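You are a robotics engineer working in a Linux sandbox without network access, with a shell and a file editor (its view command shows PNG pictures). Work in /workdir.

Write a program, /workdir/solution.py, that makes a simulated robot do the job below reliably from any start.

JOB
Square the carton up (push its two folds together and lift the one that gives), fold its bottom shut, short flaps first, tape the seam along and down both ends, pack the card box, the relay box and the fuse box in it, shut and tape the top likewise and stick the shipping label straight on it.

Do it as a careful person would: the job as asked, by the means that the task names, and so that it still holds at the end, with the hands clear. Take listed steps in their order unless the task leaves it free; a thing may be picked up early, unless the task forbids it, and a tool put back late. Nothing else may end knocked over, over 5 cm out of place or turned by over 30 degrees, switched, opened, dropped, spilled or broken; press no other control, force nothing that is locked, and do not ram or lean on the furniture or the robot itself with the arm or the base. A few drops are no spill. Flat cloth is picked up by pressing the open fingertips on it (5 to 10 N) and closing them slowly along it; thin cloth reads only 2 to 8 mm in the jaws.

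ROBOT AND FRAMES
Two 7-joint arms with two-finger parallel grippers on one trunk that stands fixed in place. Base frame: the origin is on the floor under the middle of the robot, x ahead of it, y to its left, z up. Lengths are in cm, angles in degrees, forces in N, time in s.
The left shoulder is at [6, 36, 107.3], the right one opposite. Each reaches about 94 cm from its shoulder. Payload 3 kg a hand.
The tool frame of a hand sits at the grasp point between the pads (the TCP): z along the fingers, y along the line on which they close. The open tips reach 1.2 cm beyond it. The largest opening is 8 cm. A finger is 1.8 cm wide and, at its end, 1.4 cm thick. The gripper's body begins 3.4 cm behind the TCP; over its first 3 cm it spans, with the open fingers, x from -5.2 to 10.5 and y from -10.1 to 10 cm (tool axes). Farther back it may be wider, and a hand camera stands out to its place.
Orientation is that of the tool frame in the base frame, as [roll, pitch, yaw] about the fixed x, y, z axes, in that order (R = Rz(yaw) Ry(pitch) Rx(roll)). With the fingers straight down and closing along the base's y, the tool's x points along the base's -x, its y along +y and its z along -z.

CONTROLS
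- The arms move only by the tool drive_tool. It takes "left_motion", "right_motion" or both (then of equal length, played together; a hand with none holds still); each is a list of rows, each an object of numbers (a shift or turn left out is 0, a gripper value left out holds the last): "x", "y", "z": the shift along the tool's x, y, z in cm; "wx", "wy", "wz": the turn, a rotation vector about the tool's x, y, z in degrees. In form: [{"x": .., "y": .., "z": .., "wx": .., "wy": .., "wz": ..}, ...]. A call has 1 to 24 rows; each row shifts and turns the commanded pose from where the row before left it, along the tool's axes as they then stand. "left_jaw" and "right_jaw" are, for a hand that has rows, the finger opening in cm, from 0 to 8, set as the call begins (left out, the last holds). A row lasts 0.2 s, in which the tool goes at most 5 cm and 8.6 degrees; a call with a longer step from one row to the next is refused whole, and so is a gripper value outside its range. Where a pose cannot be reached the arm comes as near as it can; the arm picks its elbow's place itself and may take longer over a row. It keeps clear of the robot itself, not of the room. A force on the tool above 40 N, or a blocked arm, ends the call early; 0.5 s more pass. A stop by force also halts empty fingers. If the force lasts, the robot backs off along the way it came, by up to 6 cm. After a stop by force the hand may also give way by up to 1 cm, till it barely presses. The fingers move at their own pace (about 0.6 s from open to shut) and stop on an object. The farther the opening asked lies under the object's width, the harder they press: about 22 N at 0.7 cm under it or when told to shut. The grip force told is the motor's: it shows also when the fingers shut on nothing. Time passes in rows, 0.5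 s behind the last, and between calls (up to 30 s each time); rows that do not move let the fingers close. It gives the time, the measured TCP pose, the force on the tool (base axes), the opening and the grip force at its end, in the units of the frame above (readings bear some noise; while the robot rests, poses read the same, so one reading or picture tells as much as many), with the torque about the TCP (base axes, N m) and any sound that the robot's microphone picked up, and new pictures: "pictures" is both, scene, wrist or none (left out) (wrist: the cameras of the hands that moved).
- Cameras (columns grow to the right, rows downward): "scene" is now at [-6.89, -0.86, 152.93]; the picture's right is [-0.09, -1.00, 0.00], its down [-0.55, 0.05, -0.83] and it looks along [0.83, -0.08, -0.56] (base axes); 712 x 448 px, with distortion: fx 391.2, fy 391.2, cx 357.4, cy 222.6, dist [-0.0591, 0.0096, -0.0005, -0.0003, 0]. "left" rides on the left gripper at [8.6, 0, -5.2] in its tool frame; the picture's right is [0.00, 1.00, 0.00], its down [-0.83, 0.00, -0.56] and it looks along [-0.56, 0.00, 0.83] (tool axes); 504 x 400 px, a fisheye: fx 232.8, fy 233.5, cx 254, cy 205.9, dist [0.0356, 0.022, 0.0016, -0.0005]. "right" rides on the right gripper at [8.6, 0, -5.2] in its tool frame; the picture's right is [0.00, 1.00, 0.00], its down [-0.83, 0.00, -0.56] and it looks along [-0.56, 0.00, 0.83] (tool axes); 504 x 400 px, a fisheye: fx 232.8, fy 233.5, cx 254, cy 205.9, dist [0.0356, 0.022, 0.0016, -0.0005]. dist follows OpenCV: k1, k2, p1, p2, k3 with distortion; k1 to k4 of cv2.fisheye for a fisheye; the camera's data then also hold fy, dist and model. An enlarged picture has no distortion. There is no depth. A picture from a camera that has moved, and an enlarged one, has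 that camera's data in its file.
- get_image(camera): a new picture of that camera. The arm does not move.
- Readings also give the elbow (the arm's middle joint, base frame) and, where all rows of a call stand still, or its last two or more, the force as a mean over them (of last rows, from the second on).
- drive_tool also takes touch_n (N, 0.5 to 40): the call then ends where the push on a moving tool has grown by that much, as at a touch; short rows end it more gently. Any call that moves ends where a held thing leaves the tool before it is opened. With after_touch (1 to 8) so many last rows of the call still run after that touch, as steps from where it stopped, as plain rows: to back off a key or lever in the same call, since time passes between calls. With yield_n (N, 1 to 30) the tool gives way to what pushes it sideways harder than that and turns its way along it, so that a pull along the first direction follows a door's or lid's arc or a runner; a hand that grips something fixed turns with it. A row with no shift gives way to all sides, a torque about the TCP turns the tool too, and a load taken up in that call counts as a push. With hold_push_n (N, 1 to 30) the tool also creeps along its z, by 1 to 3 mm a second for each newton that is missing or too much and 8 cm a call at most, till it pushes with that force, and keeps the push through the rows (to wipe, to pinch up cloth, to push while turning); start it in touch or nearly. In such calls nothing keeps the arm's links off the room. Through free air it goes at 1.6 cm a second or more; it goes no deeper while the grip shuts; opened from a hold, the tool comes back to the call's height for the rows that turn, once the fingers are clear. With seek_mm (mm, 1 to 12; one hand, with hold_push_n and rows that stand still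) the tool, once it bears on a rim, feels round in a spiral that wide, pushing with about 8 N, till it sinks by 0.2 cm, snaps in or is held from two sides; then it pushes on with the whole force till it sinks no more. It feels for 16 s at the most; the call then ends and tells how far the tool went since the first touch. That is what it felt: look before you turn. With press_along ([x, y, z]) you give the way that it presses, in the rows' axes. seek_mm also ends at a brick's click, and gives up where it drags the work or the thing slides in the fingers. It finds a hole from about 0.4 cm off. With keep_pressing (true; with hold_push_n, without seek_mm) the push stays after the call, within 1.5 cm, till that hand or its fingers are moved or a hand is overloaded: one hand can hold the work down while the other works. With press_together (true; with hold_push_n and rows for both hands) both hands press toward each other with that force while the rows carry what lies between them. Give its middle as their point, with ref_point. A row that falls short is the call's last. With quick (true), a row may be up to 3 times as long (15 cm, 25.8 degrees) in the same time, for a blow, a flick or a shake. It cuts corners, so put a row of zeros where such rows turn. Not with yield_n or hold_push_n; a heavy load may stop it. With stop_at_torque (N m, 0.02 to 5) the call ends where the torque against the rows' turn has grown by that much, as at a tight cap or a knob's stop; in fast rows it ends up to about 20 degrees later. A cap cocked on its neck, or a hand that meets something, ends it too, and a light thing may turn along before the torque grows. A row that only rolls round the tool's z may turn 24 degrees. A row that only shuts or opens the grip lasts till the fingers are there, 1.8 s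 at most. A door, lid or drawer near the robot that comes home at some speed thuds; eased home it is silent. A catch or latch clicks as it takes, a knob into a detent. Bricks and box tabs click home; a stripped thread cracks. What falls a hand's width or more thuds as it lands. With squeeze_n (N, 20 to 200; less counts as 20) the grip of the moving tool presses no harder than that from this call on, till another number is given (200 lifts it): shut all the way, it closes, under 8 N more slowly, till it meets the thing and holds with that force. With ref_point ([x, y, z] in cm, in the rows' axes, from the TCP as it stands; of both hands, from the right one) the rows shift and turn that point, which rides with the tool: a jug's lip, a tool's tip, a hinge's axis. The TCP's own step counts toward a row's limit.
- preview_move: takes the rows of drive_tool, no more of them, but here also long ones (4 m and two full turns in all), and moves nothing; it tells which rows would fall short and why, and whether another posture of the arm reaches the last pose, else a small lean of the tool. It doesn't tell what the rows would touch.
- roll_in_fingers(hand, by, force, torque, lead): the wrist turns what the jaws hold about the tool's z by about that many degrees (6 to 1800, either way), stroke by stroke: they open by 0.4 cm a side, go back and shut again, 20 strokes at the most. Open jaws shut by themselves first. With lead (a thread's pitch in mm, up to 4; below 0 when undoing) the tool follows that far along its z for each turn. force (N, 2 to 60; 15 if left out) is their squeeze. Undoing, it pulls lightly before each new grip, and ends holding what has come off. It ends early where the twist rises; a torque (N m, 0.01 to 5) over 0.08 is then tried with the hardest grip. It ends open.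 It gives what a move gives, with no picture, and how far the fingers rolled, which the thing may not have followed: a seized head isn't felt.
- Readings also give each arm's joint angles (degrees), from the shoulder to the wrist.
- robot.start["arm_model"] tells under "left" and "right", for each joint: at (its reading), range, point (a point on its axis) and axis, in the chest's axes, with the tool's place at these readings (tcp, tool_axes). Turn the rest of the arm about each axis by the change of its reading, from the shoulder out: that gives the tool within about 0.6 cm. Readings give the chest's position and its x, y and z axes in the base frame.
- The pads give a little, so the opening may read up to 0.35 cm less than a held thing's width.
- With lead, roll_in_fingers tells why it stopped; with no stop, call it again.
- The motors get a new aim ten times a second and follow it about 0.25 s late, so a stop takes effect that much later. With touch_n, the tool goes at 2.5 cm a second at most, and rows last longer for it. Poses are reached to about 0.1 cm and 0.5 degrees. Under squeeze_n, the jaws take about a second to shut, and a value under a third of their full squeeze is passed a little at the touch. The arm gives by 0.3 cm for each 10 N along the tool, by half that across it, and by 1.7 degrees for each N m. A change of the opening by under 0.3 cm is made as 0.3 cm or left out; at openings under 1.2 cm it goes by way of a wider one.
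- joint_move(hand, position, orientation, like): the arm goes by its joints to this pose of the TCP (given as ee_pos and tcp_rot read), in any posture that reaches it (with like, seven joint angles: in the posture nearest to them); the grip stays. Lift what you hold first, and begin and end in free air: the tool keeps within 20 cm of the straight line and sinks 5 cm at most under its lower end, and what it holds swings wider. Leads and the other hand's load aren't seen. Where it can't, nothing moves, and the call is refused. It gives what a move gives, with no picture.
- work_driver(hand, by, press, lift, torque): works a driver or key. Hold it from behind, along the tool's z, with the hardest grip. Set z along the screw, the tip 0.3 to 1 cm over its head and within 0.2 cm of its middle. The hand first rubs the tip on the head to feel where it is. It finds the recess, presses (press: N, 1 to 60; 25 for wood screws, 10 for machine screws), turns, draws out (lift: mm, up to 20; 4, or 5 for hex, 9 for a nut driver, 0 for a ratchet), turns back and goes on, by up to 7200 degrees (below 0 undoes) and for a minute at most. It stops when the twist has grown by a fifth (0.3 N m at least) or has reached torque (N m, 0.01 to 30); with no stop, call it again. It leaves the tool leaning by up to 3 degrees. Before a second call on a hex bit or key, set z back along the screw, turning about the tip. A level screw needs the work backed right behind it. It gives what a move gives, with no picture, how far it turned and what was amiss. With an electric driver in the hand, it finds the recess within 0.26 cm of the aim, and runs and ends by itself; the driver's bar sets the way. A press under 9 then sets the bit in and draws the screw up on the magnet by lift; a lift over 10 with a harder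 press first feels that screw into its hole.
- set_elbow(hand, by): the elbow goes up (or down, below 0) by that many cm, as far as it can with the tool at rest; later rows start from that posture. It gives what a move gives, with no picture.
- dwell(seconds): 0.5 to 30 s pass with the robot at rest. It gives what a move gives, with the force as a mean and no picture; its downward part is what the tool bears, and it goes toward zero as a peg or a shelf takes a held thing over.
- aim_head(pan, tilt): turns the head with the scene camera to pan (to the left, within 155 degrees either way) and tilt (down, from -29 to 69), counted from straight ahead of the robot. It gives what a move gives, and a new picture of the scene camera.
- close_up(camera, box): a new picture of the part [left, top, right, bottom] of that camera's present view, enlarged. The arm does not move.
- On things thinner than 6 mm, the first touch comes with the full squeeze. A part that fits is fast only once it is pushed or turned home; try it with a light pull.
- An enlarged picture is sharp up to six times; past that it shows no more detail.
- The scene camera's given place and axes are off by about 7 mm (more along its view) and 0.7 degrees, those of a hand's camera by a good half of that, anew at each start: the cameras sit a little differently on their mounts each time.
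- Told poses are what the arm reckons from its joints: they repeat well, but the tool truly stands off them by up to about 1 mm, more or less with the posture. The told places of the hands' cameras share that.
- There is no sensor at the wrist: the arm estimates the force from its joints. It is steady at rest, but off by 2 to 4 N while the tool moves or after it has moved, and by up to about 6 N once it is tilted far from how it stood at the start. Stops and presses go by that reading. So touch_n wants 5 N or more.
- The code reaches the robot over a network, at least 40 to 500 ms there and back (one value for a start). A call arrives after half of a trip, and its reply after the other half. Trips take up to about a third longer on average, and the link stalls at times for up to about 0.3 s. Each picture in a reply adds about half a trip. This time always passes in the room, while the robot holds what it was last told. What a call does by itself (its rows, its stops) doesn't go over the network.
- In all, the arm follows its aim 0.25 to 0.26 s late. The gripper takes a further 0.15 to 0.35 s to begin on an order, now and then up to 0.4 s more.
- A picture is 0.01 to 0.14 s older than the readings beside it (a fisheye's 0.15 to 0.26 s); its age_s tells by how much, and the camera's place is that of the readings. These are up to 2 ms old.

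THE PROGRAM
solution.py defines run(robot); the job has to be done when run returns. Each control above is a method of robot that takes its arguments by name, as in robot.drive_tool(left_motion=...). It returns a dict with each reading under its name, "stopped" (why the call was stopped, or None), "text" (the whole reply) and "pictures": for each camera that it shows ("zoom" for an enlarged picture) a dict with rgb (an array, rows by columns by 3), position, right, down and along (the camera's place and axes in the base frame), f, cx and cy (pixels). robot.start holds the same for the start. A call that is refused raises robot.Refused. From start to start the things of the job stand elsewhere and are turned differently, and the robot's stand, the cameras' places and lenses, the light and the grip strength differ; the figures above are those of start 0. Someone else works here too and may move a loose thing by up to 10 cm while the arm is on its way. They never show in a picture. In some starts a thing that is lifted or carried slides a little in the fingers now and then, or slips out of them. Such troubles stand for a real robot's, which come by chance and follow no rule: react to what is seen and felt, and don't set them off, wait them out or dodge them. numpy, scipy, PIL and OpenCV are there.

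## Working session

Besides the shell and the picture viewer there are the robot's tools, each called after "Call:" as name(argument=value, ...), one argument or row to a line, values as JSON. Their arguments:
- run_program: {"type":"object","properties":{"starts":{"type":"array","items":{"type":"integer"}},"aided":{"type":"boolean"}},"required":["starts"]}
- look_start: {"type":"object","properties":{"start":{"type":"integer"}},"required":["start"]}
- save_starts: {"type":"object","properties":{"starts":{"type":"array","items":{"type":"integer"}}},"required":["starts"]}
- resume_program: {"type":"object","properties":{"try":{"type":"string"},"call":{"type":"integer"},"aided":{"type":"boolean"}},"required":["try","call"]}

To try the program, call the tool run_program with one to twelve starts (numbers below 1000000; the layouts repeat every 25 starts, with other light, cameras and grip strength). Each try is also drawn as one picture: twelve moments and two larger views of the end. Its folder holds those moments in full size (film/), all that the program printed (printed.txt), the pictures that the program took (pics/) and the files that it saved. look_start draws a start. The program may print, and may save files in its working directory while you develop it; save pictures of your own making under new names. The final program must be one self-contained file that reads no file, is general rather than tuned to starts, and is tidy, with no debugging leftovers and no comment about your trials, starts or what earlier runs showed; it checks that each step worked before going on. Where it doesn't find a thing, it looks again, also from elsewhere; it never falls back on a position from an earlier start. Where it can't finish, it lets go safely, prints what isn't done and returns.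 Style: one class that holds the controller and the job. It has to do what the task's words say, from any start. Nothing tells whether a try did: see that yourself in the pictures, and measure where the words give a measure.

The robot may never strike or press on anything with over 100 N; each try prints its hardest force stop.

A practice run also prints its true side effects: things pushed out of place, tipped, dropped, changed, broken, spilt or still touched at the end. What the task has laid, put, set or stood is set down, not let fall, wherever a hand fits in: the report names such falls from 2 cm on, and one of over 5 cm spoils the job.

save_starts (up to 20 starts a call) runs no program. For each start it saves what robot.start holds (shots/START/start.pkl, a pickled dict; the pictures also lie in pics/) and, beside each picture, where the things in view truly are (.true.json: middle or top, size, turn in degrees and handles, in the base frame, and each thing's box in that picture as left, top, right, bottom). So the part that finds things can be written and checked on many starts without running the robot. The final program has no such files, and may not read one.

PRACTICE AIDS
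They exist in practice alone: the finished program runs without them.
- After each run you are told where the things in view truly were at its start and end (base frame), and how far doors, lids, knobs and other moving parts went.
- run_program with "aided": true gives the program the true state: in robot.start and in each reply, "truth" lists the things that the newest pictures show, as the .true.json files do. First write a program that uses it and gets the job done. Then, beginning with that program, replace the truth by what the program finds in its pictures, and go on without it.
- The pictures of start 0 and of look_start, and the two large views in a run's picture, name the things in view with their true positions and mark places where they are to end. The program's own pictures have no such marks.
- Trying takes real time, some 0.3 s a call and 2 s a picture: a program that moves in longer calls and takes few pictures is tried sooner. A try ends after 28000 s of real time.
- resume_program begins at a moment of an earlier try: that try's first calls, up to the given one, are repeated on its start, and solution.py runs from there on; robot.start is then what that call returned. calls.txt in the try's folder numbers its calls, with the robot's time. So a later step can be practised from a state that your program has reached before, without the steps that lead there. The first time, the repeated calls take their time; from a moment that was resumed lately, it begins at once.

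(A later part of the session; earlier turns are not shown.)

```bash
cd /workdir && wc -l src/*.py && cat src/a_head.py src/b_geo.py
```

```text
   46 src/a_head.py
  348 src/b_geo.py
  203 src/c_vis.py
  354 src/d_ctl.py
  110 src/e_box.py
  151 src/f_erect.py
   37 src/g_fold.py
  151 src/h_gun.py
  113 src/h_tape.py
  127 src/i_pack.py
   67 src/j_label.py
   59 src/z_run.py
 1766 total
"""Erects, packs, tapes and labels a carton with two arms.

Lengths are in cm, angles in degrees and forces in N, all in the robot's base frame.
Every thing is modelled as a set of cuboids. The same models serve to find the things
by their outlines in the pictures and to keep the hands clear of them.
"""
import itertools
import math

import cv2
import numpy as np
from scipy.optimize import least_squares
from scipy.spatial.transform import Rotation

LEFT, RIGHT = 'left', 'right'
HANDS = (LEFT, RIGHT)
SIDE = {LEFT: 1, RIGHT: -1}
TABLE = 74.0
INWARD = {LEFT: np.array([0, -1, 0]), RIGHT: np.array([0, 1, 0])}
UP = np.array([0.0, 0.0, 1.0])
DOWN = np.diag([-1.0, 1.0, -1.0])       # tool axes: fingers down, camera toward the robot
TIP = 1.2                               # from the tool's centre to the fingertips

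# The carton: half its inner length, width and wall height, its board and its flaps.
HALF_L, HALF_W, HALF_H, BOARD, FLAP = 12.0, 8.5, 5.05, 0.35, 8.6
BOTTOM_RIM, TOP_RIM = TABLE + 18.7, TABLE + 10.3    # its upper hinges when it is upside down, and upright
BOXES = {'card box': (15.0, 5.4, 3.6), 'relay box': (10.5, 4.8, 2.8), 'fuse box': (8.5, 4.2, 3.2)}
COLOURS = {'carton': 'brown', 'card box': 'black', 'relay box': 'white', 'fuse box': 'yellow'}
LEG = 5.3                               # how far the tape runs down an end wall
LABEL, FEEDER = (11.4, 7.6), (11.8, 12.0, 7.5)

# The tape gun, in its own axes: from the handle to the roller, toward the roll, and up.
GUN_Z = TABLE + 2.9
ROLL, ROLLER, HANDLE = np.array([3.68, 1.05, 0]), np.array([14.15, -5.05, 0]), np.array([-4.0, -1.7, 0.2])
GUN_OPENINGS = {'handle': 5, 'roll': 8, 'roller': 8}    # the parts that it can be taken by
HOLD = Rotation.from_euler('y', -19.7, degrees=True).as_matrix() @ DOWN     # the axes of the hand that holds it

# Where the hands wait and look from (x, y, z, yaw), and where each thing is looked for (x, y, yaws).
PARK = {LEFT: (42, 52, 110, 0), RIGHT: (42, -60, 110, 0)}
LOOKOUTS = {RIGHT: ((66, -40, 106, 0), (70, -36, 102, 90), (76, -30, 106, 170)),
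            LEFT: ((66, 0, 106, 0), (66, -4, 100, -90), (70, -4, 106, -170))}
GUN_LOOKOUTS = (((60, -52, 106, 0), (72, -54, 106, 90), (77, -48, 106, 170)),
                ((72, -30, 106, 30), (78, -24, 106, 130), (74, -4, 106, 120), (70, 0, 106, 0)))
ZONES = {'carton': ((56, 88), (-45, -2), range(-40, 41, 5)), 'label': ((70, 102), (-16, 26), range(-60, 61, 10)),
         'gun': ((64, 100), (-88, -42), range(-50, 61, 10)), 'fuse box': ((55, 100), (-22, 42), range(0, 180, 10)),
         'relay box': ((55, 100), (-22, 42), range(0, 180, 10)), 'card box': ((55, 100), (-22, 42), range(0, 360, 10))}


# ---------------------------------------------------------------- geometry

def vec(*values):
    return np.array(values, float)


def unit(v):
    return v / np.linalg.norm(v, axis=-1, keepdims=True)


def sin(angle):
    return math.sin(math.radians(angle))


def cos(angle):
    return math.cos(math.radians(angle))


def rx(a):
    return np.array([[1, 0, 0], [0, cos(a), -sin(a)], [0, sin(a), cos(a)]])


def ry(a):
    return np.array([[cos(a), 0, sin(a)], [0, 1, 0], [-sin(a), 0, cos(a)]])


def rz(a):
    return np.array([[cos(a), -sin(a), 0], [sin(a), cos(a), 0], [0, 0, 1]])


def wrap(angle, period=360):
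    return (angle + period / 2) % period - period / 2


def turn_between(a, b):
    """Rotation vector, in degrees and in a's axes, that turns axes a into axes b."""
    return Rotation.from_matrix(a.T @ b).as_rotvec(degrees=True)


def turned(axes, turn):
    return axes @ Rotation.from_rotvec(turn, degrees=True).as_matrix()


def cuboid(centre, half, axes=np.eye(3)):
    """A cuboid as the 3 x 4 map of the cube from -1 to 1."""
    return np.column_stack([axes * half, centre])


def disc(centre, radius, half_height, slabs=8):
    half = (radius * cos(90 / slabs), radius * sin(90 / slabs), half_height)
    return [cuboid(centre, half, rz(180 * i / slabs)) for i in range(slabs)]


def placed(parts, position, axes):
    parts = axes @ np.array(parts)
    parts[:, :, 3] += position
    return parts


def grown(parts, margin):
    return parts * (1 + margin * vec(1, 1, 1, 0) / np.linalg.norm(parts, axis=1, keepdims=True))


def on_table(parts, pose, z=TABLE):
    return placed(parts, vec(pose[0], pose[1], z), rz(pose[2]))


def within(frame, pose):
    """A hand's pose in the base frame, given one in a frame (x, y, yaw) that lies on the floor."""
    return vec(frame[0], frame[1], 0) + rz(frame[2]) @ pose[0], rz(frame[2]) @ pose[1]


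def moved(frame, x=0.0, y=0.0, yaw=0.0):
    return vec(*within(frame, (vec(x, y, 0), DOWN))[0][:2], frame[2] + yaw)


def raised(pose, by):
    return pose[0] + by * UP, pose[1]


def backed(pose, by):
    return pose[0] - by * pose[1][:, 2], pose[1]


def between(a, b, share):
    return a[0] + share * (b[0] - a[0]), turned(a[1], share * turn_between(a[1], b[1]))


def gap(parts, others):
    """The least distance between two sets of cuboids, or a little less; below 0 where they overlap."""
    a, b = (np.swapaxes(p, 2, 3) for p in np.broadcast_arrays(parts[:, None], others[None]))
    edges = np.concatenate([a[:, :, :3], b[:, :, :3]], 2)
    crossed = np.cross(a[:, :, :3, None], b[:, :, None, :3]).reshape(*a.shape[:2], 9, 3)
    ways = np.swapaxes(unit(np.concatenate([edges, crossed], 2) + 1e-9), 2, 3)
    return (abs((a - b)[:, :, 3:] @ ways) - abs(edges @ ways).sum(2, keepdims=True)).max(3).min()


def pierced(parts, eye, points):
    """Whether the line of sight to each point passes through one of the cuboids."""
    hit = np.zeros(len(points), bool)
    for part in parts:
        inverse = np.linalg.inv(part[:, :3])
        start, way = inverse @ (eye - part[:, 3]), (points - eye) @ inverse.T + 1e-12
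        a, b = (-1 - start) / way, (1 - start) / way
        hit |= np.maximum(np.minimum(a, b).max(1), 0) < np.maximum(a, b).min(1)
    return hit


def edge_points(parts, spacing):
    """Points along all edges: their cuboid's number, their place on the cube and their edge's axis."""
    number, place, axis = [], [], []
    for i, part in enumerate(parts):
        for k in range(3):
            count = int(2 * np.linalg.norm(part[:, k]) / spacing + 0.5)
            along = (2 * np.arange(count) + 1) / max(count, 1) - 1
            for a, b in itertools.product((-1, 1), repeat=2):
                place.append(np.roll(np.column_stack([along, along * 0 + a, along * 0 + b]), k, 1))
                number += [i] * count
                axis += [k] * count
    place = np.vstack(place)
    return np.array(number), np.column_stack([place, np.ones(len(place))]), np.array(axis)


def points_of(parts, number, place):
    return np.einsum('nij,nj->ni', parts[number], place)


def skeleton(parts):
    return points_of(parts, *edge_points(parts, 0.7)[:2])


# ---------------------------------------------------------------- models

def carton_parts(corner=90.0, upper=(0, 0, 0, 0), lower=(0, 0, 0, 0)):
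    """Walls and flaps round the middle of a carton whose length lies along x.

    corner is the angle between its walls. The flaps are listed right, far, left, near;
    their angles count inward from straight.
    """
    along, across = vec(HALF_L, 0, 0), HALF_W * vec(cos(corner), sin(corner), 0)
    parts = []
    for i, (middle, half) in enumerate(((-across, along), (along, across), (across, -along), (-along, -across))):
        width = np.linalg.norm(half)
        axes = rz(math.degrees(math.atan2(half[1], half[0])))
        middle = middle - axes[:, 1] * BOARD / 2
        hinge = HALF_H - BOARD * (i % 2)
        parts.append(cuboid(middle, (width, BOARD / 2, hinge), axes))
        for way, angle in ((1, upper[i]), (-1, lower[i])):
            flap = axes @ rx(-way * angle)
            centre = middle + way * (hinge * UP + FLAP / 2 * flap[:, 2])
            parts.append(cuboid(centre, (width - BOARD, BOARD / 2, FLAP / 2), flap))
    return np.array(parts)


def lying_carton(pose, corner):
    """The carton on its side. pose is that of the wall it lies on."""
    middle = vec(0, -HALF_W * cos(corner), BOARD + HALF_W * sin(corner))
    return on_table(placed(carton_parts(corner), middle, rz(-90) @ rx(90)), pose)


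def standing_carton(pose, rim, corner, flaps):
    """The carton with its upper hinges at the height rim: on its shut bottom, or on its open top flaps."""
    lower = 90 if rim == TOP_RIM else 0
    return on_table(carton_parts(corner, flaps, [lower] * 4), pose, rim - HALF_H)


def sheet_parts(size, pose, z):
    return on_table([cuboid(0 * UP, (size[0] / 2, size[1] / 2, 0.02))], pose, z)


def feeder_parts(label_pose):
    size = vec(*FEEDER)
    feeder = on_table([cuboid((2.6, 0, size[2] / 2 - 0.1), size / 2)], label_pose)
    return np.vstack([feeder, sheet_parts(LABEL, label_pose, TABLE + size[2])])


def gun_parts(place, axes):
    """The gun's red handle, its orange roll, the red hub on that, the roller with its side plate, and the free tape."""
    parts = ([cuboid((-8.73, -1.69, -0.11), (6.38, 0.94, 1.52))],
             disc(ROLL, 5.4, 2.5), disc(ROLL + 2.4 * UP, 3.7, 0.05),
             [*disc(ROLLER, 1.25, 2.6, 4), cuboid((2.2, -0.9, -2.8), (6, 3.3, 0.1)),
              cuboid((10.9, -3.2, -2.8), (4.3, 1.6, 0.1), rz(-25))],
             [cuboid((11, -1.2, 0), (4.6, 0.5, 2.5), rz(-61))])
    return [placed(part, place, axes) for part in parts]


def hand_parts(pose, opening):
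    parts = [cuboid((0, 0, -7.55), (2.2, 10.1, 3.95)), cuboid((-4.1, 0, -6.55), (1.1, 1.6, 1.85)),
             cuboid((9.15, 0, -6.8), (1.65, 1.3, 1.7)), cuboid((0, 0, -17), (4.2, 4.2, 5.7)),
             cuboid((0, 6.5, -14.3), (2, 2.3, 2.7))]
    for side in (1, -1):
        parts += [cuboid((0, side * (opening / 2 + 0.7), 0), (0.9, 0.7, TIP)),
                  cuboid((0, side * (opening / 2 + 1.1), -2.6), (1.0, 1.1, 1.0))]
    return placed(parts, *pose)


# ---------------------------------------------------------------- poses of the hands

def leaning(hand, tilt):
    """Tool axes with the jaws along x, the camera outward and the fingertips leading inward by tilt."""
    return rx(-SIDE[hand] * tilt) @ rz(-SIDE[hand] * 90) @ DOWN


def tip_at(point, axes, edge=0.0):
    """The pose that puts the fingertips at the point; edge is along their width."""
    return point - axes @ vec(edge, 0, TIP), axes


def at_fold(hand, x, inward, z, tilt=8.0, roll=0.0):
    """The fingertips' leading edge at the flat carton's fold, in the carton's frame. roll lifts the hand's far end."""
    fold = HALF_L if hand == LEFT else -HALF_L - 2 * HALF_W
    return tip_at(vec(x, fold - SIDE[hand] * inward, z + 1.4 * sin(roll)), ry(-roll) @ leaning(hand, tilt), -0.9)


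def beside(hand, x, y, z, tilt):
    """The fingertips y out from the seam on the hand's own side, in the carton's frame."""
    return tip_at(vec(x, SIDE[hand] * y, z), leaning(hand, tilt))


def on_flap(hand, rim, angle, tilt, x, radius):
    """The fingertips on the outside of a long flap that is folded in by the angle."""
    out = BOARD / 2 + 0.9 * abs(cos(angle + tilt))
    y = HALF_W + BOARD / 2 - radius * sin(angle) + out * cos(angle)
    return beside(hand, x, y, rim + radius * cos(angle) + out * sin(angle), tilt)


def sideways(hand, middle, roll, half, droop=0.0):
    """The fingertips against a wall that is half away from middle. At roll 0 the camera is on top."""
    side, droop = SIDE[hand], droop * cos(roll)
    axes = ry(roll) @ rx(side * 90) @ rz(side * 90) @ ry(-droop)
    return tip_at(middle + vec(0, side * (half + 0.9 * abs(sin(droop))), 0), axes)


def clamping(hand, rim, inward, from_above=False):
    """The fingertips inward of a side wall of the standing carton, in its frame. The hands keep short of the label."""
    if from_above:
        return tip_at(vec(0, SIDE[hand] * (HALF_W + BOARD - inward), rim - 2), leaning(hand, 10), -0.9)
    return sideways(hand, vec(-4, 0, rim - 3.3), 0, HALF_W + BOARD - inward, 8)


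def box_grasps(size, firm):
    """Grasps of a box in its own frame, from the plainest on. Unless firm, they may be askew or at its very end."""
    length, _, height = size
    options = itertools.product((0, 1, -1, 2, -2, 3, -3), (0, 16, -16, 30, -30, 42), (0, 180), (0, 30, -30))
    for shift, pitch, flip, skew in sorted(options, key=lambda o: abs(o[0]) + abs(o[1]) / 12 + abs(o[3])):
        along = shift * (length / 2 - 1.5) / 3
        if not firm or (abs(along) < 4.5 and not skew):
            yield vec(along, 0, TABLE + height - 0.7), rz(flip + skew) @ DOWN @ ry(pitch)


def on_handle(along=HANDLE[0]):
    """The grasp of the lying gun, in its frame on the floor."""
    return vec(along, HANDLE[1], GUN_Z + HANDLE[2]), ry(-19) @ DOWN


def gun_grasp(place, axes, centre, back, heading, pitch, flip, side, lean=0):
    """A grasp of the gun however it lies, so far back from the centre of a part that runs at that heading.

    The hand comes from side + lean degrees round the part's length. flip turns the camera toward the roller.
    """
    return backed((place + axes @ centre, axes @ rz(heading) @ rx(side + lean) @ ry(-pitch) @ rz(flip) @ DOWN), back)


def gun_grasp_options(axes, part):
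    """The numbers of the grasps of a part of the gun that has these axes, from the handiest on."""
    def cost(option):
        centre, back, *_, flip, _, lean = option
        upright = -gun_grasp(0 * UP, axes, *option)[1][2, 2]
        return abs(centre[0] + 8) + 30 * back + flip / 20 + abs(lean) - 100 * upright

    flat = abs(axes[2, 2]) > 0.4
    holds = {'handle': [(vec(along, HANDLE[1], 0), HANDLE[2], 0) for along in (-4, -6, -8, -11, -14)],
             'roll': [] if flat else [(ROLL, 3.8, 0)],
             'roller': itertools.product([ROLLER], (0.3, 1, 1.7), (-32, 0) if flat else (0,))}[part]
    pitches, sides = (range(-40, 41, 10), (0, 180)) if flat else (range(-60, 91, 10), (90, -90))
    flips = (90, 270) if part == 'roller' and not flat else (0, 180)
    options = itertools.product(holds, pitches, flips, sides, (0, 22, -22, 35, -35))
    return sorted(((*hold, *angles) for hold, *angles in options), key=cost)


def taping(x, z, lean, twist=0.0, slid=0.0):
    """The pose that holds the gun's roller on the seam at x and z, with the handle leaning toward the robot.

    twist turns the hand alone, which presses the roller toward the robot; slid is how far the gun hangs low.
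    """
    gun = ry(-lean) @ rx(90) @ rz(-90)
    return vec(x, 0, z) + gun @ (HANDLE - ROLLER - (slid, 0, 0)), ry(twist) @ gun @ HOLD


def pinching(heading, z, pitch, back=0.0):
    """The left hand's pinch of the label's near left corner, in the label's frame on the floor."""
    corner = vec(0.4 - LABEL[0] / 2, LABEL[1] / 2 - 0.5, z)
    return corner - back * rz(heading)[:, 0], rz(heading) @ ry(90 + pitch) @ rz(-90)


def dab(x, y, z, tilt=0):
    """The right hand's fingertips z over the shut top, in a frame on the floor."""
    return tip_at(vec(x, y, TOP_RIM + 0.2 + z), leaning(RIGHT, tilt), 0.9 * (tilt > 0))


def from_shoulder(hand, place):
    return place - vec(6, 36 * SIDE[hand], 107.3)


def bearing(hand, place):
    x, y, _ = from_shoulder(hand, place)
    return math.degrees(math.atan2(y, x))


def wrist_angle(hand, pose):
    """About what the last joint reads when the fingers point down in this pose."""
    yaw = math.degrees(math.atan2(-pose[1][0, 1], pose[1][1, 1]))
    return wrap(SIDE[hand] * (yaw - bearing(hand, pose[0])) + 45) - 45


def usual_posture(hand, pose):
    """Joint angles that leave the joints free to go on from the pose, with the fingers down or for the label."""
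    if pose[1][2, 2] > -0.6:
        return 10, 50, 15, 90, 120, 20, -55
    return -SIDE[hand] * bearing(hand, pose[0]), 0, 0, 115, 0, 60, wrist_angle(hand, pose)


def stretch(hand, pose):
    """How far the arm's wrist is from its shoulder, as a share of what is comfortable."""
    x, y, z = from_shoulder(hand, pose[0]) @ pose[1]
    return math.hypot(math.hypot(x, y) - 8.8, z - 20.7) / 70.3


def forearm_parts(hand, pose):
    """About the room that the wrist, which bulges to the inner side, and the near end of the forearm take up."""
    back, fingers = backed(pose, 20.7)[0], pose[1][:, 2]
    way = unit(0.3 * UP - unit(from_shoulder(hand, back)))
    across = unit(np.cross(fingers, way))
    parts = [cuboid((0, -4 * SIDE[hand], 0), (4.5, 9.5, 4.5)), cuboid((14, 0, 0), (10, 7, 5))]
    return placed(parts, back + 8.8 * np.cross(across, fingers), np.column_stack([way, across, np.cross(way, across)]))


def drawn_in(hand, pose):
    """The pose, moved toward the shoulder as far as the arm's reach needs."""
    while stretch(hand, pose) > 0.98 and from_shoulder(hand, pose[0])[0] > 20:
        pose = pose[0] - unit(from_shoulder(hand, pose[0]) * (1, 1, 0)), pose[1]
    return pose


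def reachable(hand, pose, most=1.0):
    return stretch(hand, pose) < most and -204 < wrist_angle(hand, pose) < 100
```

```bash
cd /workdir && cat src/h_gun.py src/h_tape.py
```

```text
    # ------------------------------------------------------------ handling the gun

    def close_on_gun(self, grasp, slack=0.5):
        """Goes the last bit to a grasp and closes the hand on a part that is at most slack wider than the handle."""
        if not (self.move({RIGHT: [grasp]}, step=1, touch=10) and self.clasp(RIGHT, 'gun', 2.2, slack=slack)):
            self.grip(RIGHT, min(6 + slack, 8))
            raise RuntimeError('the gun is not in the hand')

    def leave_gun(self):
        self.release(RIGHT, 3)
        self.move({RIGHT: [backed(self.aim[RIGHT], 11)]}, step=2, loose=True)

    def grip_gun(self, grasp):
        gun = self.approach('gun', {RIGHT: (grasp[0] + (-4, 0, 11), grasp[1])}, 5)
        self.move({RIGHT: [raised(grasp, 4)]}, gun, step=2)
        self.close_on_gun(within(gun, grasp))

    def slide_gun(self, goal):
        self.grip_gun(on_handle(-10))
        self.move({RIGHT: [on_handle(-10)]}, goal, step=0.7, turn=3)
        self.things['gun'] = goal
        self.leave_gun()

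    def slide_gun_home(self):
        self.find('gun')
        if (abs(self.things['gun'] - self.gun_home) > (1.5, 1.5, 10)).any():
            self.slide_gun(self.gun_home)
            self.find('gun')

    def fit_gun(self, views, place, axes, roll):
        """Fits the gun to the views, from a guess that is first rolled about its length. Returns its share too."""
        def shapes(trial):
            return list(zip(gun_parts(place + trial[:3], turned(axes, trial[3:])), ('red', 'orange')))

        hub, axes = place + axes @ ROLL, turned(axes, roll * unit(ROLL - HANDLE))
        place = hub - axes @ ROLL
        for reaches in ((2, 1.2), (1.2, 0.6, 0.3)):
            hidden = np.vstack([self.bulk('gun'), *gun_parts(place, axes)[3:]])
            fit, share = refine(views, self.mounts, shapes, np.zeros(6), (1, 1, 1, 20, 8, 8), reaches, hidden)
            place, axes = place + fit[:3], turned(axes, fit[3:])
        return place, axes, share

    def spot_gun(self):
        """The place and axes of the gun, however it lies."""
        low, high = vec(self.front - 3, -88, TABLE), vec(100, -10, TABLE + 26)
        self.find('carton')
        views = [self.zoom(list(itertools.product(*zip(low, high))))]
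        for spots, wider, enough in zip(GUN_LOOKOUTS, (0, 24), (0.72, 0.55)):
            views += [self.look_from(RIGHT, spot) for spot in spots]
            guess = guess_gun(views, self.mounts, low, high + (0, wider, 0))
            fits = [self.fit_gun(views, *guess, roll) for roll in (0, 35, -35)]
            place, axes, share = max(fits, key=lambda fit: fit[2])
            if share > enough:
                return place, axes
        raise RuntimeError('the gun is not to be seen')

    def plan_gun_grasp(self, place, axes, carton):
        """The part by which the gun is best taken with the carton at that pose, and the grasp's numbers. Or None.

        A gun that has to be lifted over the carton is taken near its middle, or it would swing down.
        """
        gun, table = np.vstack(gun_parts(place, axes)[:4]), cuboid((80, -30, TABLE - 2), (40, 70, 2))
        others = np.vstack([self.bulk('gun', 'carton'), self.carton(carton), [table]])
        for part in sorted(GUN_OPENINGS, key=self.missed.__contains__):
            for option in gun_grasp_options(axes, part):
                way = [backed(gun_grasp(place, axes, *option), by) for by in (0, 3, 6, 10)]
                balanced = place[1] < carton[1] or abs(option[0][0]) < 5
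                if balanced and way[0][1][2, 2] < -0.55 and all(reachable(RIGHT, pose, 1.02) for pose in way):
                    hand = np.vstack([hand_parts(pose, GUN_OPENINGS[part]) for pose in way])
                    forearm = forearm_parts(RIGHT, way[0])
                    if gap(hand, others) > 0.3 and gap(hand, gun) > 0.05 and gap(forearm, others) > 0:
                        return part, option
        return None

    def plan_room(self, place, axes):
        """Where the carton can go to leave more room at the gun, and whether it is clamped from above. Or None."""
        def swept(goal):
            stations = np.linspace(carton, goal, 6)
            poses = [(hand, within(station, clamping(hand, self.rim, -4))) for station in stations for hand in HANDS]
            arms = [np.vstack([hand_parts(pose, 7), forearm_parts(hand, pose)]) for hand, pose in poses]
            return np.vstack(arms + [self.carton(station) for station in stations[2:]])

        carton, others = self.things['carton'], self.bulk('carton', 'gun')
        for goal in (vec(self.front + 7.5, self.bench[1] + y, 14) for y in range(18, -13, -5)):
            if gap(swept(goal), np.vstack([others, *gun_parts(place, axes)])) > 0.3:
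                if self.plan_gun_grasp(place, axes, goal):
                    return (goal, False) if np.hypot(*(goal - carton)[:2]) > 2.5 else None
        for goal in (moved(carton, 0, y) for y in (9, 7, 5, 3)):
            if place[1] < carton[1] + 5 and goal[1] < self.bench[1] + 11 and gap(self.carton(goal), others) > 0.3:
                return goal, True
        return None

    def grasp_gun(self, grasp, opening):
        self.reach(RIGHT, backed(grasp, 10), opening)
        self.close_on_gun(grasp, opening - 2.6)

    def drag_gun(self, place, axes, part, option):
        """Drags the gun to the rack, or lifts it there if the carton is in between.

        Held squarely by the handle, it is also turned toward the robot, and tipped off its edge toward its plate.
        """
        def on_rack(gun, up):
            z = TABLE - skeleton(np.vstack(gun_parts(0 * UP, gun)))[:, 2].min()
            return gun_grasp(vec(*self.rack[:2], z + up), gun, *option[:-1])

        grasp, (*_, flip, side, lean), turns = gun_grasp(place, axes, *option), option, [axes]
        self.missed.add(part)
        self.grasp_gun(grasp, GUN_OPENINGS[part])
        self.missed.clear()
        if part == 'handle' and not lean:
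            yaw = wrap(math.degrees(math.atan2(axes[1, 0], axes[0, 0])) + flip - 50) + 50 - flip
            resting = ry(-math.degrees(math.asin(axes[2, 0])) * abs(sin(side))) @ rx(-side)
            turns += [rz(turn) @ resting for turn in np.linspace(yaw, self.rack[2], 6)]
            turns += [rz(self.rack[2]) @ rx(tip * sin(side)) @ resting for tip in (20, 40)]
        height = self.rim + 13 - TABLE if place[1] > self.things['carton'][1] else 1.5
        way = [raised(grasp, height)] + [on_rack(turn, height) for turn in turns]
        self.move({RIGHT: way}, step=1.5, turn=5, loose=True)
        self.move({RIGHT: [on_rack(turns[-1], 0)]}, step=0.7, touch=10)
        self.leave_gun()

    def flip_gun(self, place, axes):
        """Lifts the upturned gun by the handle's end till it hangs, turns it round and lays it down."""
        self.grasp_gun(gun_grasp(place, axes, vec(-13.3, HANDLE[1], 0), 0.7, 0, 0, 0, 180), 8)
        self.grip(RIGHT, 0, 25)
        self.move({RIGHT: [(vec(2, 0, TABLE + 31), rz(yaw) @ DOWN) for yaw in (0, 90, 180)]}, self.rack, 2, 6)
        arc = [(vec(15 - 29 * sin(a), 0, TABLE + 29 * cos(a)), ry(a / 2 - 45) @ rz(180) @ DOWN)
               for a in range(0, 85, 12)]
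        self.move({RIGHT: arc}, self.rack, 1.5, 5)
        self.leave_gun()

    def retrieve_gun(self):
        """Lays the fallen gun out again, one move at a time. If the hand has no room, the carton is moved aside."""
        for _ in range(8):
            place, axes = self.spot_gun()
            clear = axes[0, 0] > 0.8 and place[0] > self.front + 10 and place[1] < -53
            if clear and axes[2, 2] > 0.97:
                self.things['gun'] = vec(*place[:2], math.degrees(math.asin(axes[1, 0])))
                return
            plan = self.plan_gun_grasp(place, axes, self.things['carton'])
            room = (not plan or plan[0] in {'roller', *self.missed}) and self.plan_room(place, axes)
            if clear and axes[2, 2] < -0.9:
                self.flip_gun(place, axes)
            elif room:
                self.park()
                self.slide_carton(*room)
            elif plan:
                self.drag_gun(place, axes, *plan)
            else:
                break
        raise RuntimeError('the gun cannot be laid out again')

    # ------------------------------------------------------------ taping

    def sealed(self):
        """Whether tape shows on both sides of the seam, all along the top and down the near wall."""
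        self.find('carton')
        way = [(x, 0.2) for x in np.linspace(11, -11.5, 10)] + [(-HALF_L - BOARD, z) for z in (-1, -2.3, -3.6)]
        points = np.array([[within(self.things['carton'], (vec(x, y, self.rim + z), DOWN))[0] for x, z in way]
                           for y in (-5, -0.8, 0.8, 5)])
        r, _, b = np.moveaxis(colours_at(self.zoom(points.reshape(-1, 3)), self.mounts, points), -1, 0)
        warmth = (r - b) / (r + b + 0.15)
        return (warmth[1:3] > np.median(warmth[::3]) + 0.11).all()

    def tape(self):
        """Fetches the gun, tapes the seam and lays the gun back."""
        if self.sealed():
            return
        if (abs(self.things['carton'] - self.bench) > (1, 2.5, 4.5)).any():
            self.slide_carton(self.bench)
        self.find('gun')
        for _ in range(3):
            handle = within(self.things['gun'], on_handle())
            excess = 70 * (stretch(RIGHT, handle) - 0.99)
            if excess > 0.7:
                self.slide_gun(self.things['gun'] - excess * unit(from_shoulder(RIGHT, handle[0]) * (1, 1, 0)))
        self.grip_gun(on_handle())
        try:
            self.lay_tape()
        finally:
            if self.holds(RIGHT):
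                self.lay_gun_back()
        if not self.sealed():
            raise RuntimeError('the tape does not cover the seam')

    def lay_gun_back(self):
        """Draws the gun off the carton to the side, which parts the tape, and lays it where it was."""
        (place, axes), gun = self.aim[RIGHT], self.things['gun']
        if place[1] > self.bench[1] - 8:
            rise, upright = TABLE + 7.8 + LEG - self.rim, axes[2, 0] > 0.7
            shifts = ((0, 0, 8), (-8, -20, 12)) if upright else ((-2, 0, 0), (-2, -14, rise), (8, -20, rise))
            self.move({RIGHT: [(place + rz(self.things['carton'][2]) @ shift, axes) for shift in shifts]}, step=1.8)
        self.move({RIGHT: [raised(on_handle(), 10), raised(on_handle(), 3)]}, gun, step=3, turn=6)
        self.move({RIGHT: [on_handle()]}, gun, step=0.7, touch=10)
        self.leave_gun()

    def gun_sag(self):
        """How far the gun has slid through the fingers, and how far its roller hangs to the right."""
        def shapes(trial):
            sagged = gun @ ry(trial[2])
            return [(gun_parts(place + gun @ (trial[0], 0, trial[1]) - sagged @ HANDLE, sagged)[0], 'red')]

        place, axes = self.pose(RIGHT)
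        gun = axes @ HOLD.T
        view = self.zoom(skeleton(grown(shapes(np.zeros(3))[0][0], 2)))
        (along, out, tilt), share = refine([view], self.mounts, shapes, np.zeros(3), (1, 0.5, 5), (1.5, 0.6, 0.3),
                                           grown(hand_parts((place, axes), 2.2), 0.3))
        return (max(along + 0.2, 0), out - (ROLLER - HANDLE)[0] * sin(tilt)) if share > 0.5 else (0, 0)

    def lay_tape(self):
        """Rolls the tape up the far wall, along the seam and down the near wall. The left hand holds the carton."""
        def roll(*stations, twist=0, step=0.8):
            self.heard = ''
            self.move({RIGHT: [taping(x, top + z, lean, twist, slid) for x, z, lean in stations]}, lane, step, 4)

        def steer(left):
            nonlocal slid, lane
            slid, right = self.gun_sag()
            lane = moved(carton, 0, left + right)

        def astride(z):
            return tip_at(vec(-7.7, 0, top + z), rz(-35) @ ry(-32) @ DOWN, 0.9)

        def aside(z):
            return tip_at(vec(min(71 - carton[0], 4), 5.8, top + z), leaning(LEFT, 35), 0.9)

        top, end, slid = self.rim + 0.2, HALF_L + BOARD + 1.2, 0.0
        carton = lane = self.approach('carton', {LEFT: astride(9)}, 8)
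        if (abs(carton - self.bench) > (2.5, 4, 8)).any():
            raise RuntimeError('the carton has been moved')
        self.move({LEFT: [astride(-0.4)]}, carton, step=1)
        round_carton = [within(moved(carton, 0, y), taping(x, top - LEG, lean))
                        for x, y, lean in ((8, -22, 35), (end + 1.8, -14, 0), (end + 1.8, 0, 0))]
        self.move({RIGHT: [raised(self.aim[RIGHT], 6.5)] + round_carton}, step=2.5)
        steer(0.3)
        roll((end + 0.8, -LEG, -1))
        # The tape is heard to unwind when it takes. If it doesn't, the roller is set on afresh.
        for z, twist in ((-LEG, 4), (-1.5, 6)):
            for left in (0.3, 0.3, 0.9, -0.3, 0.3):
                roll((end, z, -1), twist=twist, step=0.5)
                if 'rip' in self.heard:
                    break
                roll((end + 0.8, z, -1))
                steer(left)
                roll((end + 0.8, z, -1))
                twist = 7
            else:
                raise RuntimeError('the tape does not take')
        roll((end, -0.7, -1), twist=twist)
        roll((end + 0.3, -0.7, 0))
        steer(0.1)
        roll((end + 0.2, 1, 0), (end - 1, 2.2, 0), (end - 2.7, 2.2, 0))
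        sunk = self.press({RIGHT: -UP}, lambda _, depth: taping(end - 2.7, top + 2 - depth, 0, 0, slid), lane, 9, 2.5)
        slid += 1.1 - sunk
        roll((end - 2.1, 0.9, 0), (2.5, 0.9, 0))
        self.angles = vec(90, 90, 90, 90, 90)
        self.move({LEFT: [astride(4), (vec(-7, 12, top + 8), rz(-55) @ ry(-32) @ DOWN), aside(5)]}, carton)
        self.move({LEFT: [aside(-0.5)]}, carton, step=1, jaws=6)
        roll((-4, 0.9, 0), (2 - end, 0.9, 10))
        rearing = [(1.5 - end, 1.6, lean) for lean in range(15, 91, 15)]
        roll(*rearing, (-end - 0.4, 1, 97), (-end - 0.4, -1, 97), step=2)
        inward = self.press({RIGHT: vec(1, 0, 0)}, lambda _, depth: taping(depth - end - 0.4, top - 1, 97, 0, slid),
                            lane, 8, 2.5, slack=4)
        roll((inward - end - 0.4, -LEG, 97), step=0.5)
```

```bash
cd /workdir && cat src/d_ctl.py
```

```text
# ---------------------------------------------------------------- the robot at work

class Packer:
    """Drives the two arms through the job. A step that goes wrong raises RuntimeError."""

    def __init__(self, robot):
        self.robot, self.reading, self.heard = robot, robot.start, ''
        self.aim = {hand: self.pose(hand) for hand in HANDS}
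        self.mounts = {camera: np.zeros(6) for camera in (LEFT, RIGHT, 'scene')}
        self.grey, self.head = {}, None
        self.things = {}                # x, y and yaw of what stands on the table
        self.rolled = dict.fromkeys(ZONES, 0)   # how far each thing has rolled about its length
        self.load = self.source = None  # what has been taken up and not yet put down, and the pose it was taken in
        self.missed = set()             # the parts of the fallen gun that the hand has failed to take
        self.rim = None                 # the height of the carton's upper hinges, once it stands
        self.angles = vec(2, 0, 0, 0, 0)    # the angle between its walls, and those of its upper flaps
        self.rest = {}                  # each hand's force reading before it began to press
        self.bench = self.rack = None   # where the carton is worked on, and where a fallen gun is laid out
        self.front = self.left_edge = self.gun_home = None

    # ------------------------------------------------------------ moving

    def pose(self, hand):
        turn = Rotation.from_euler('xyz', self.reading[hand + '_tcp_rot'], degrees=True)
        return vec(*self.reading[hand + '_ee_pos']), turn.as_matrix()

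    def force(self, hand):
        return vec(*self.reading[hand + '_ft_force'])

    def opening(self, hand):
        return self.reading[hand + '_grip_width']

    def holds(self, hand):
        return self.reading[hand + '_finger_force'] > 5 and self.opening(hand) > 1

    def lags(self, hand):
        """Whether the hand is farther from its aim than the arm's give explains."""
        return np.linalg.norm(self.aim[hand][0] - self.pose(hand)[0]) > 3 + 0.06 * np.linalg.norm(self.force(hand))

    def call(self, control, **arguments):
        reply = getattr(self.robot, control)(**arguments)
        if 'left_ee_pos' in reply:
            self.reading = reply
        self.heard += ' '.join(line for line in reply['text'].split('\n') if 'heard:' in line)
        return reply

    def move(self, ways, frame=(0, 0, 0), step=4.0, turn=8.0, jaws=None, touch=None, loose=False, **extras):
        """Takes the hands together through their lists of poses, which are given in frame.

        With touch, a push of that size ends the move. A loose move may fall short. Returns whether it came to its end.
        """
        tracks = {hand: [self.aim[hand]] for hand in ways}
        for goals in zip(*ways.values()):
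            legs = {hand: (tracks[hand][-1], within(frame, goal)) for hand, goal in zip(ways, goals)}
            count = int(max(max(np.linalg.norm(a[0] - b[0]) / step, np.linalg.norm(turn_between(a[1], b[1])) / turn)
                            for a, b in legs.values())) + 1
            for hand, (a, b) in legs.items():
                tracks[hand] += [between(a, b, (i + 1) / count) for i in range(count)]
        for first in range(0, len(tracks[hand]) - 1, 24):
            arguments = dict(extras, touch_n=touch) if touch else dict(extras)
            for hand, track in tracks.items():
                part = track[first:first + 25]
                rows = [map(float, (*(b[0] - a[0]) @ a[1], *turn_between(a[1], b[1]))) for a, b in zip(part, part[1:])]
                arguments[hand + '_motion'] = [dict(zip(('x', 'y', 'z', 'wx', 'wy', 'wz'), row)) for row in rows]
                if jaws is not None:
                    arguments[hand + '_jaw'] = float(jaws)
                self.aim[hand] = part[-1]
            stopped = self.call('drive_tool', **arguments)['stopped']
            short = any(map(self.lags, tracks))
            for hand in tracks:
                if stopped or short or f'{hand} hand out of reach' in self.reading['text']:
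                    self.aim[hand] = self.pose(hand)
            if stopped or short:
                if (touch and 'force' in stopped) if stopped else loose:
                    return False
                raise RuntimeError(stopped or 'a hand fell short')
        return True

    def together(self, way, **options):
        return self.move({hand: way(hand) for hand in HANDS}, **options)

    def lift(self, hand, by, **options):
        return self.move({hand: [raised(self.aim[hand], by)]}, **options)

    def grip(self, hand, opening, force=200):
        self.move({hand: [self.aim[hand]] * 5}, jaws=opening, squeeze_n=force)

    def clasp(self, hand, name, width, force=200, slack=0.5):
        """Closes the hand. Returns whether it holds a thing of that width."""
        self.grip(hand, width - 1 if force < 200 else 0, force)
        self.load, self.source = name, self.aim[hand]
        return -0.5 < self.opening(hand) - width < slack

    def release(self, hand, wider):
        if not self.holds(hand):
            raise RuntimeError(f'the {self.load} is no longer in the hand')
        self.grip(hand, min(self.opening(hand) + wider, 8))
        self.load = None

    def aloft(self, hand, pose):
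        """The pose, lifted clear of all that is on the table."""
        ceiling = max(100, skeleton(self.carton(vec(0, 0, 0)))[:, 2].max() + 9)
        return drawn_in(hand, raised(pose, max(ceiling - pose[0][2], 0)))

    def swing(self, hand, pose):
        """Goes to the pose by the joints, into the arm's usual posture. Returns False if the arm finds no way."""
        try:
            self.call('joint_move', hand=hand, position=pose[0].tolist(), like=vec(*usual_posture(hand, pose)).tolist(),
                      orientation=Rotation.from_matrix(pose[1]).as_euler('xyz', degrees=True).tolist())
        except self.robot.Refused:
            return False
        if self.reading['stopped']:
            self.aim[hand] = self.pose(hand)
            raise RuntimeError(self.reading['stopped'])
        self.aim[hand] = pose
        return True

    def reach(self, hand, pose, jaws=None):
        """Goes up, over and down to the pose."""
        for _ in range(3):
            up = self.aloft(hand, self.aim[hand])
            if up[0][2] > self.aim[hand][0][2] + 0.5:
                self.move({hand: [up]}, loose=True)
        over = self.aloft(hand, pose)
        if not self.swing(hand, over):
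            self.swing(hand, ((self.aim[hand][0] + over[0]) / 2, over[1]))
            if not self.swing(hand, over):
                self.move({hand: [over]})
        if jaws is not None or np.linalg.norm(over[0] - pose[0]) > 0.1:
            self.move({hand: [pose]}, jaws=jaws)

    def visit(self, hand, spot):
        pose = self.aloft(hand, (vec(*spot[:3]), rz(spot[3]) @ DOWN))
        if np.linalg.norm(pose[0] - self.aim[hand][0]) > 1:
            self.reach(hand, pose)

    def park(self, *hands):
        for hand in itertools.filterfalse(self.holds, hands or HANDS):
            self.visit(hand, PARK[hand])

    def pressing(self, ways, frame):
        """The mean force with which the hands press along their ways, which are given in frame."""
        return np.mean([(self.rest[hand] - self.force(hand)) @ rz(frame[2]) @ way for hand, way in ways.items()])

    def press(self, ways, pose, frame, force, most, depth=0.0, slack=1.0):
        """Moves the hands on by pose(hand, depth) till they press along their ways with the force. Returns that depth.

        Past half of the most depth, a force that is short by slack will do.
        """
        if not depth:
            self.rest = {hand: self.force(hand) for hand in ways}
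        while depth < most:
            self.move({hand: [pose(hand, depth)] for hand in ways}, frame, step=0.6)
            missing = force - self.pressing(ways, frame)
            if missing < (slack if depth > most / 2 else 1):
                return depth
            depth += np.clip(missing / 25, 0.1, 0.6)
        raise RuntimeError('the carton is not where it was seen')

    def let_go(self):
        """Puts back what the hands still hold and takes them clear."""
        self.aim = {hand: self.pose(hand) for hand in HANDS}
        if (self.force(LEFT) - self.force(RIGHT))[1] > 14:
            self.together(lambda hand: [raised(self.aim[hand], -12)], step=1, touch=8)
        for hand in filter(self.holds, HANDS if self.load else ()):
            self.reach(hand, raised(self.source, 5))
            self.move({hand: [self.source]}, step=1, touch=8)
            self.grip(hand, min(self.opening(hand) + 1.5, 8))
        self.together(lambda hand: [backed(self.aim[hand], 5)], step=1, touch=15, loose=True)
        self.park()

    # ------------------------------------------------------------ looking

    def view(self, picture, camera):
        axes = np.column_stack([picture['right'], picture['down'], picture['along']])
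        image = cv2.GaussianBlur(np.float32(picture['rgb']), (0, 0), 0.7)
        if camera in HANDS:     # leave out the lens's dark rim and the fingers
            row, column = np.indices(image.shape[:2])
            image[(np.hypot(column - picture['cx'], row - picture['cy']) > 255) | (row > 262)] = np.nan
        view = dict(picture, camera=camera, axes=Rotation.from_matrix(axes).as_matrix(), image=image)
        if camera not in self.grey:
            self.grey[camera] = np.float32(table_grey(view, self.mounts))
        image /= self.grey[camera]
        return view

    def look(self, hand):
        self.call('dwell', seconds=0.5)
        return self.view(self.call('get_image', camera=hand)['pictures'][hand], hand)

    def look_from(self, hand, spot):
        self.visit(hand, spot)
        return self.look(hand)

    def zoom(self, points):
        """An enlarged picture from the head that shows the points."""
        spots = np.column_stack(pixels(self.head, self.mounts, np.array(points, float)))
        box = np.clip([spots.min(0) - 12, spots.max(0) + 12], 0, self.head['rgb'].shape[1::-1])
        reply = self.call('close_up', camera='scene', box=[int(b) for b in box.flat])
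        return self.view(reply['pictures']['zoom'], 'scene')

    def carton(self, pose):
        """The carton's parts in its present shape. Five angles after x, y and yaw stand for another shape."""
        corner, *flaps = pose[3:] if len(pose) > 3 else self.angles
        return standing_carton(pose, self.rim, corner, flaps) if self.rim else lying_carton(pose, corner)

    def size(self, name):
        return abs(rx(self.rolled[name])) @ BOXES[name]

    def solid(self, name, pose):
        """All parts of a thing that lies at the pose."""
        if name in BOXES:
            return on_table([cuboid(self.size(name)[2] / 2 * UP, self.size(name) / 2)], pose)
        if name == 'gun':
            return np.vstack(gun_parts(vec(*pose[:2], GUN_Z), rz(pose[2])))
        return self.carton(pose) if name == 'carton' else feeder_parts(pose)

    def shapes(self, name, pose):
        """The parts by which a thing is recognised, each with its colour."""
        if name == 'gun':
            return [(np.vstack(gun_parts(vec(*pose[:2], GUN_Z), rz(pose[2]))[:3:2]), 'red')]
        if name == 'label':
            return [(sheet_parts(LABEL, pose, TABLE + FEEDER[2]), 'white')]
        if name == 'relay box':
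            return [(sheet_parts(self.size(name), pose, TABLE + self.size(name)[2]), 'white')]
        shapes = [(self.solid(name, pose), COLOURS[name])]
        if name == 'card box' and not self.rolled[name]:
            shapes.append((sheet_parts((3.7, 3.2), moved(pose, 5), TABLE + BOXES[name][2]), 'white'))
        return shapes

    def bulk(self, *but):
        """The parts of everything on the table but the named things."""
        solids = [self.solid(name, pose) for name, pose in self.things.items() if name not in but]
        return np.vstack([np.zeros((0, 3, 4)), *solids])

    def settle(self, name, views, guess):
        """Fits a thing's pose to the views, starting from a guess. Returns how well it fits, or 0 if it isn't there."""
        if name == 'carton' and self.rim:
            guess = (*guess, *self.angles)
        pose, share = refine(views, self.mounts, lambda trial: self.shapes(name, trial), guess,
                             (3, 3, 15, 2, 4, 4, 4, 4)[:len(guess)], (1.5, 0.6, 0.3), self.bulk(name))
        if share < 0.55:
            return 0
        self.things[name] = pose[:3]
        return share

    def locate(self, name, view):
        """Searches a view for a thing. A box that has slipped may lie on any side."""
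        def match(roll):
            self.rolled[name] = roll
            pose, score = search(view, self.mounts, lambda trial: self.shapes(name, trial), zone, yaws, self.bulk(name))
            return score > 0.3 and self.settle(name, [view], pose)

        *zone, yaws = ZONES[name]
        if name == 'carton' and name in self.things:
            yaws = np.add(yaws, self.things[name][2])
        return match(max((0, 90, 180), key=match) if name == self.load else self.rolled[name])

    def glance(self, name):
        """Looks for a thing with the head: where it was, then all round."""
        if name in self.things and name != self.load:
            view = self.zoom(np.vstack([skeleton(parts) for parts, _ in self.shapes(name, self.things[name])]))
            if self.settle(name, [view], self.things[name]):
                return True
        reach = skeleton(self.shapes(name, vec(0, 0, 0))[0][0])
        corners = [reach + (x, y, 0) for x, y in itertools.product(*ZONES[name][:2])]
        return self.locate(name, self.zoom(np.vstack(corners)))

    def seek(self, name):
        """Takes the free hands out of the way and looks for a thing. If the head doesn't see it, they look."""
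        self.park()
        found = self.glance(name)
        for hand in itertools.filterfalse(self.holds, LOOKOUTS):
            found = found or any(self.locate(name, self.look_from(hand, spot)) for spot in LOOKOUTS[hand])
            self.park(hand)
        return found

    def find(self, name):
        if not self.seek(name):
            raise RuntimeError(f'the {name} is not to be seen')

    def stayed(self, name, *hands):
        """A last look from the hands before they close in. Returns False if the thing is elsewhere by now."""
        before, aims = self.things[name], dict(self.aim)
        seen = self.settle(name, [self.look(hand) for hand in hands], before)
        if not seen:
            self.find(name)
        shift = self.things[name] - before
        same = np.hypot(*shift[:2]) < 1.2 and abs(wrap(shift[2])) < 6
        if same and not seen:
            for hand in hands:
                self.reach(hand, aims[hand])
        return same

    def approach(self, name, poses, jaws):
        """Brings the hands to their poses in a thing's frame, anew if it has been moved. Returns that frame."""
        for _ in range(4):
            for hand, pose in poses.items():
                self.reach(hand, within(self.things[name], pose), jaws)
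            if self.stayed(name, *poses):
                return self.things[name]
        raise RuntimeError(f'the {name} does not stay in its place')

    def expect(self, *flaps):
        """Checks that each flap has left its old place and shows at its new angle."""
        old, self.angles = self.angles, vec(90, *flaps)
        self.find('carton')
        before, after = self.carton((*self.things['carton'], *old)), self.carton(self.things['carton'])
        view = self.zoom(skeleton(np.vstack([before, after])))
        for parts, others, there in ((before, after, False), (after, before, True)):
            for part in parts:
                points = np.vstack([skeleton(part[None] * (size, size, size, 1)) for size in (0.3, 0.55, 0.8)])
                points = points[~pierced(grown(others, 0.5), eye_of(view, self.mounts)[0], points)]
                if len(points) > 12:
                    brown = np.nanmean(likeness(colours_at(view, self.mounts, points[None]), 'brown'))
                    if brown < 0.6 if there else brown > 0.9:
                        raise RuntimeError('a flap is not as it should be')

    def calibrate(self):
        """Learns how the cameras sit on their mounts from seven views of the flat carton."""
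        def mounts(numbers):
            return dict(self.mounts, left=numbers[:6], right=numbers[6:12])

        self.park()
        self.head = self.view(self.call('aim_head', pan=-14, tilt=42)['pictures']['scene'], 'scene')
        views = []
        for hand, spots in LOOKOUTS.items():
            views += [self.look_from(hand, spot) for spot in spots]
            self.park(hand)
        *zone, yaws = ZONES['carton']
        pose, _ = max((search(view, self.mounts, lambda trial: self.shapes('carton', trial), zone, yaws)
                       for view in views[::3]), key=lambda result: result[1])
        numbers, share = refine(views, mounts, lambda trial: self.shapes('carton', trial[12:]),
                                (*np.zeros(12), *pose), (*[0.25] * 12, 5, 5, 10), (2, 0.8, 0.4))
        flat = self.shapes('carton', numbers[12:])
        head, head_share = refine([self.zoom(skeleton(flat[0][0]))], lambda trial: {'scene': trial}, lambda _: flat,
                                  np.zeros(6), (0.4, 0.4, 0.7, 0.6, 0.6, 0.6), (6, 3, 1, 0.4))
        if min(share, head_share) < 0.85:
            raise RuntimeError('the pictures of the flat carton do not agree')
        self.mounts, self.things['carton'] = dict(mounts(numbers), scene=head), numbers[12:]

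    def survey(self):
        """Finds the table's front and left edges and all things, and chooses the place of work."""
        self.calibrate()
        profile = np.nanmedian(colours_at(self.head, self.mounts, floor_plan((49, -12), (140, 350), 0.1))[..., 1], 1)
        self.front = 49 + 0.1 * np.argmax(profile[:-6] - profile[6:])
        profile = np.nanmedian(colours_at(self.head, self.mounts, floor_plan((60, 24), (300, 280), 0.1))[..., 1], 0)
        self.left_edge = 23.3 + 0.1 * np.argmin(profile)
        farther = np.clip(self.front - 54.7, 0, 1.5)
        self.bench, self.rack = vec(67.5 + farther, -20, -6 - 2.7 * farther), vec(self.front + 14, -60, -15)
        for name in list(ZONES)[1:]:
            self.find(name)
        self.gun_home = self.things['gun']
```

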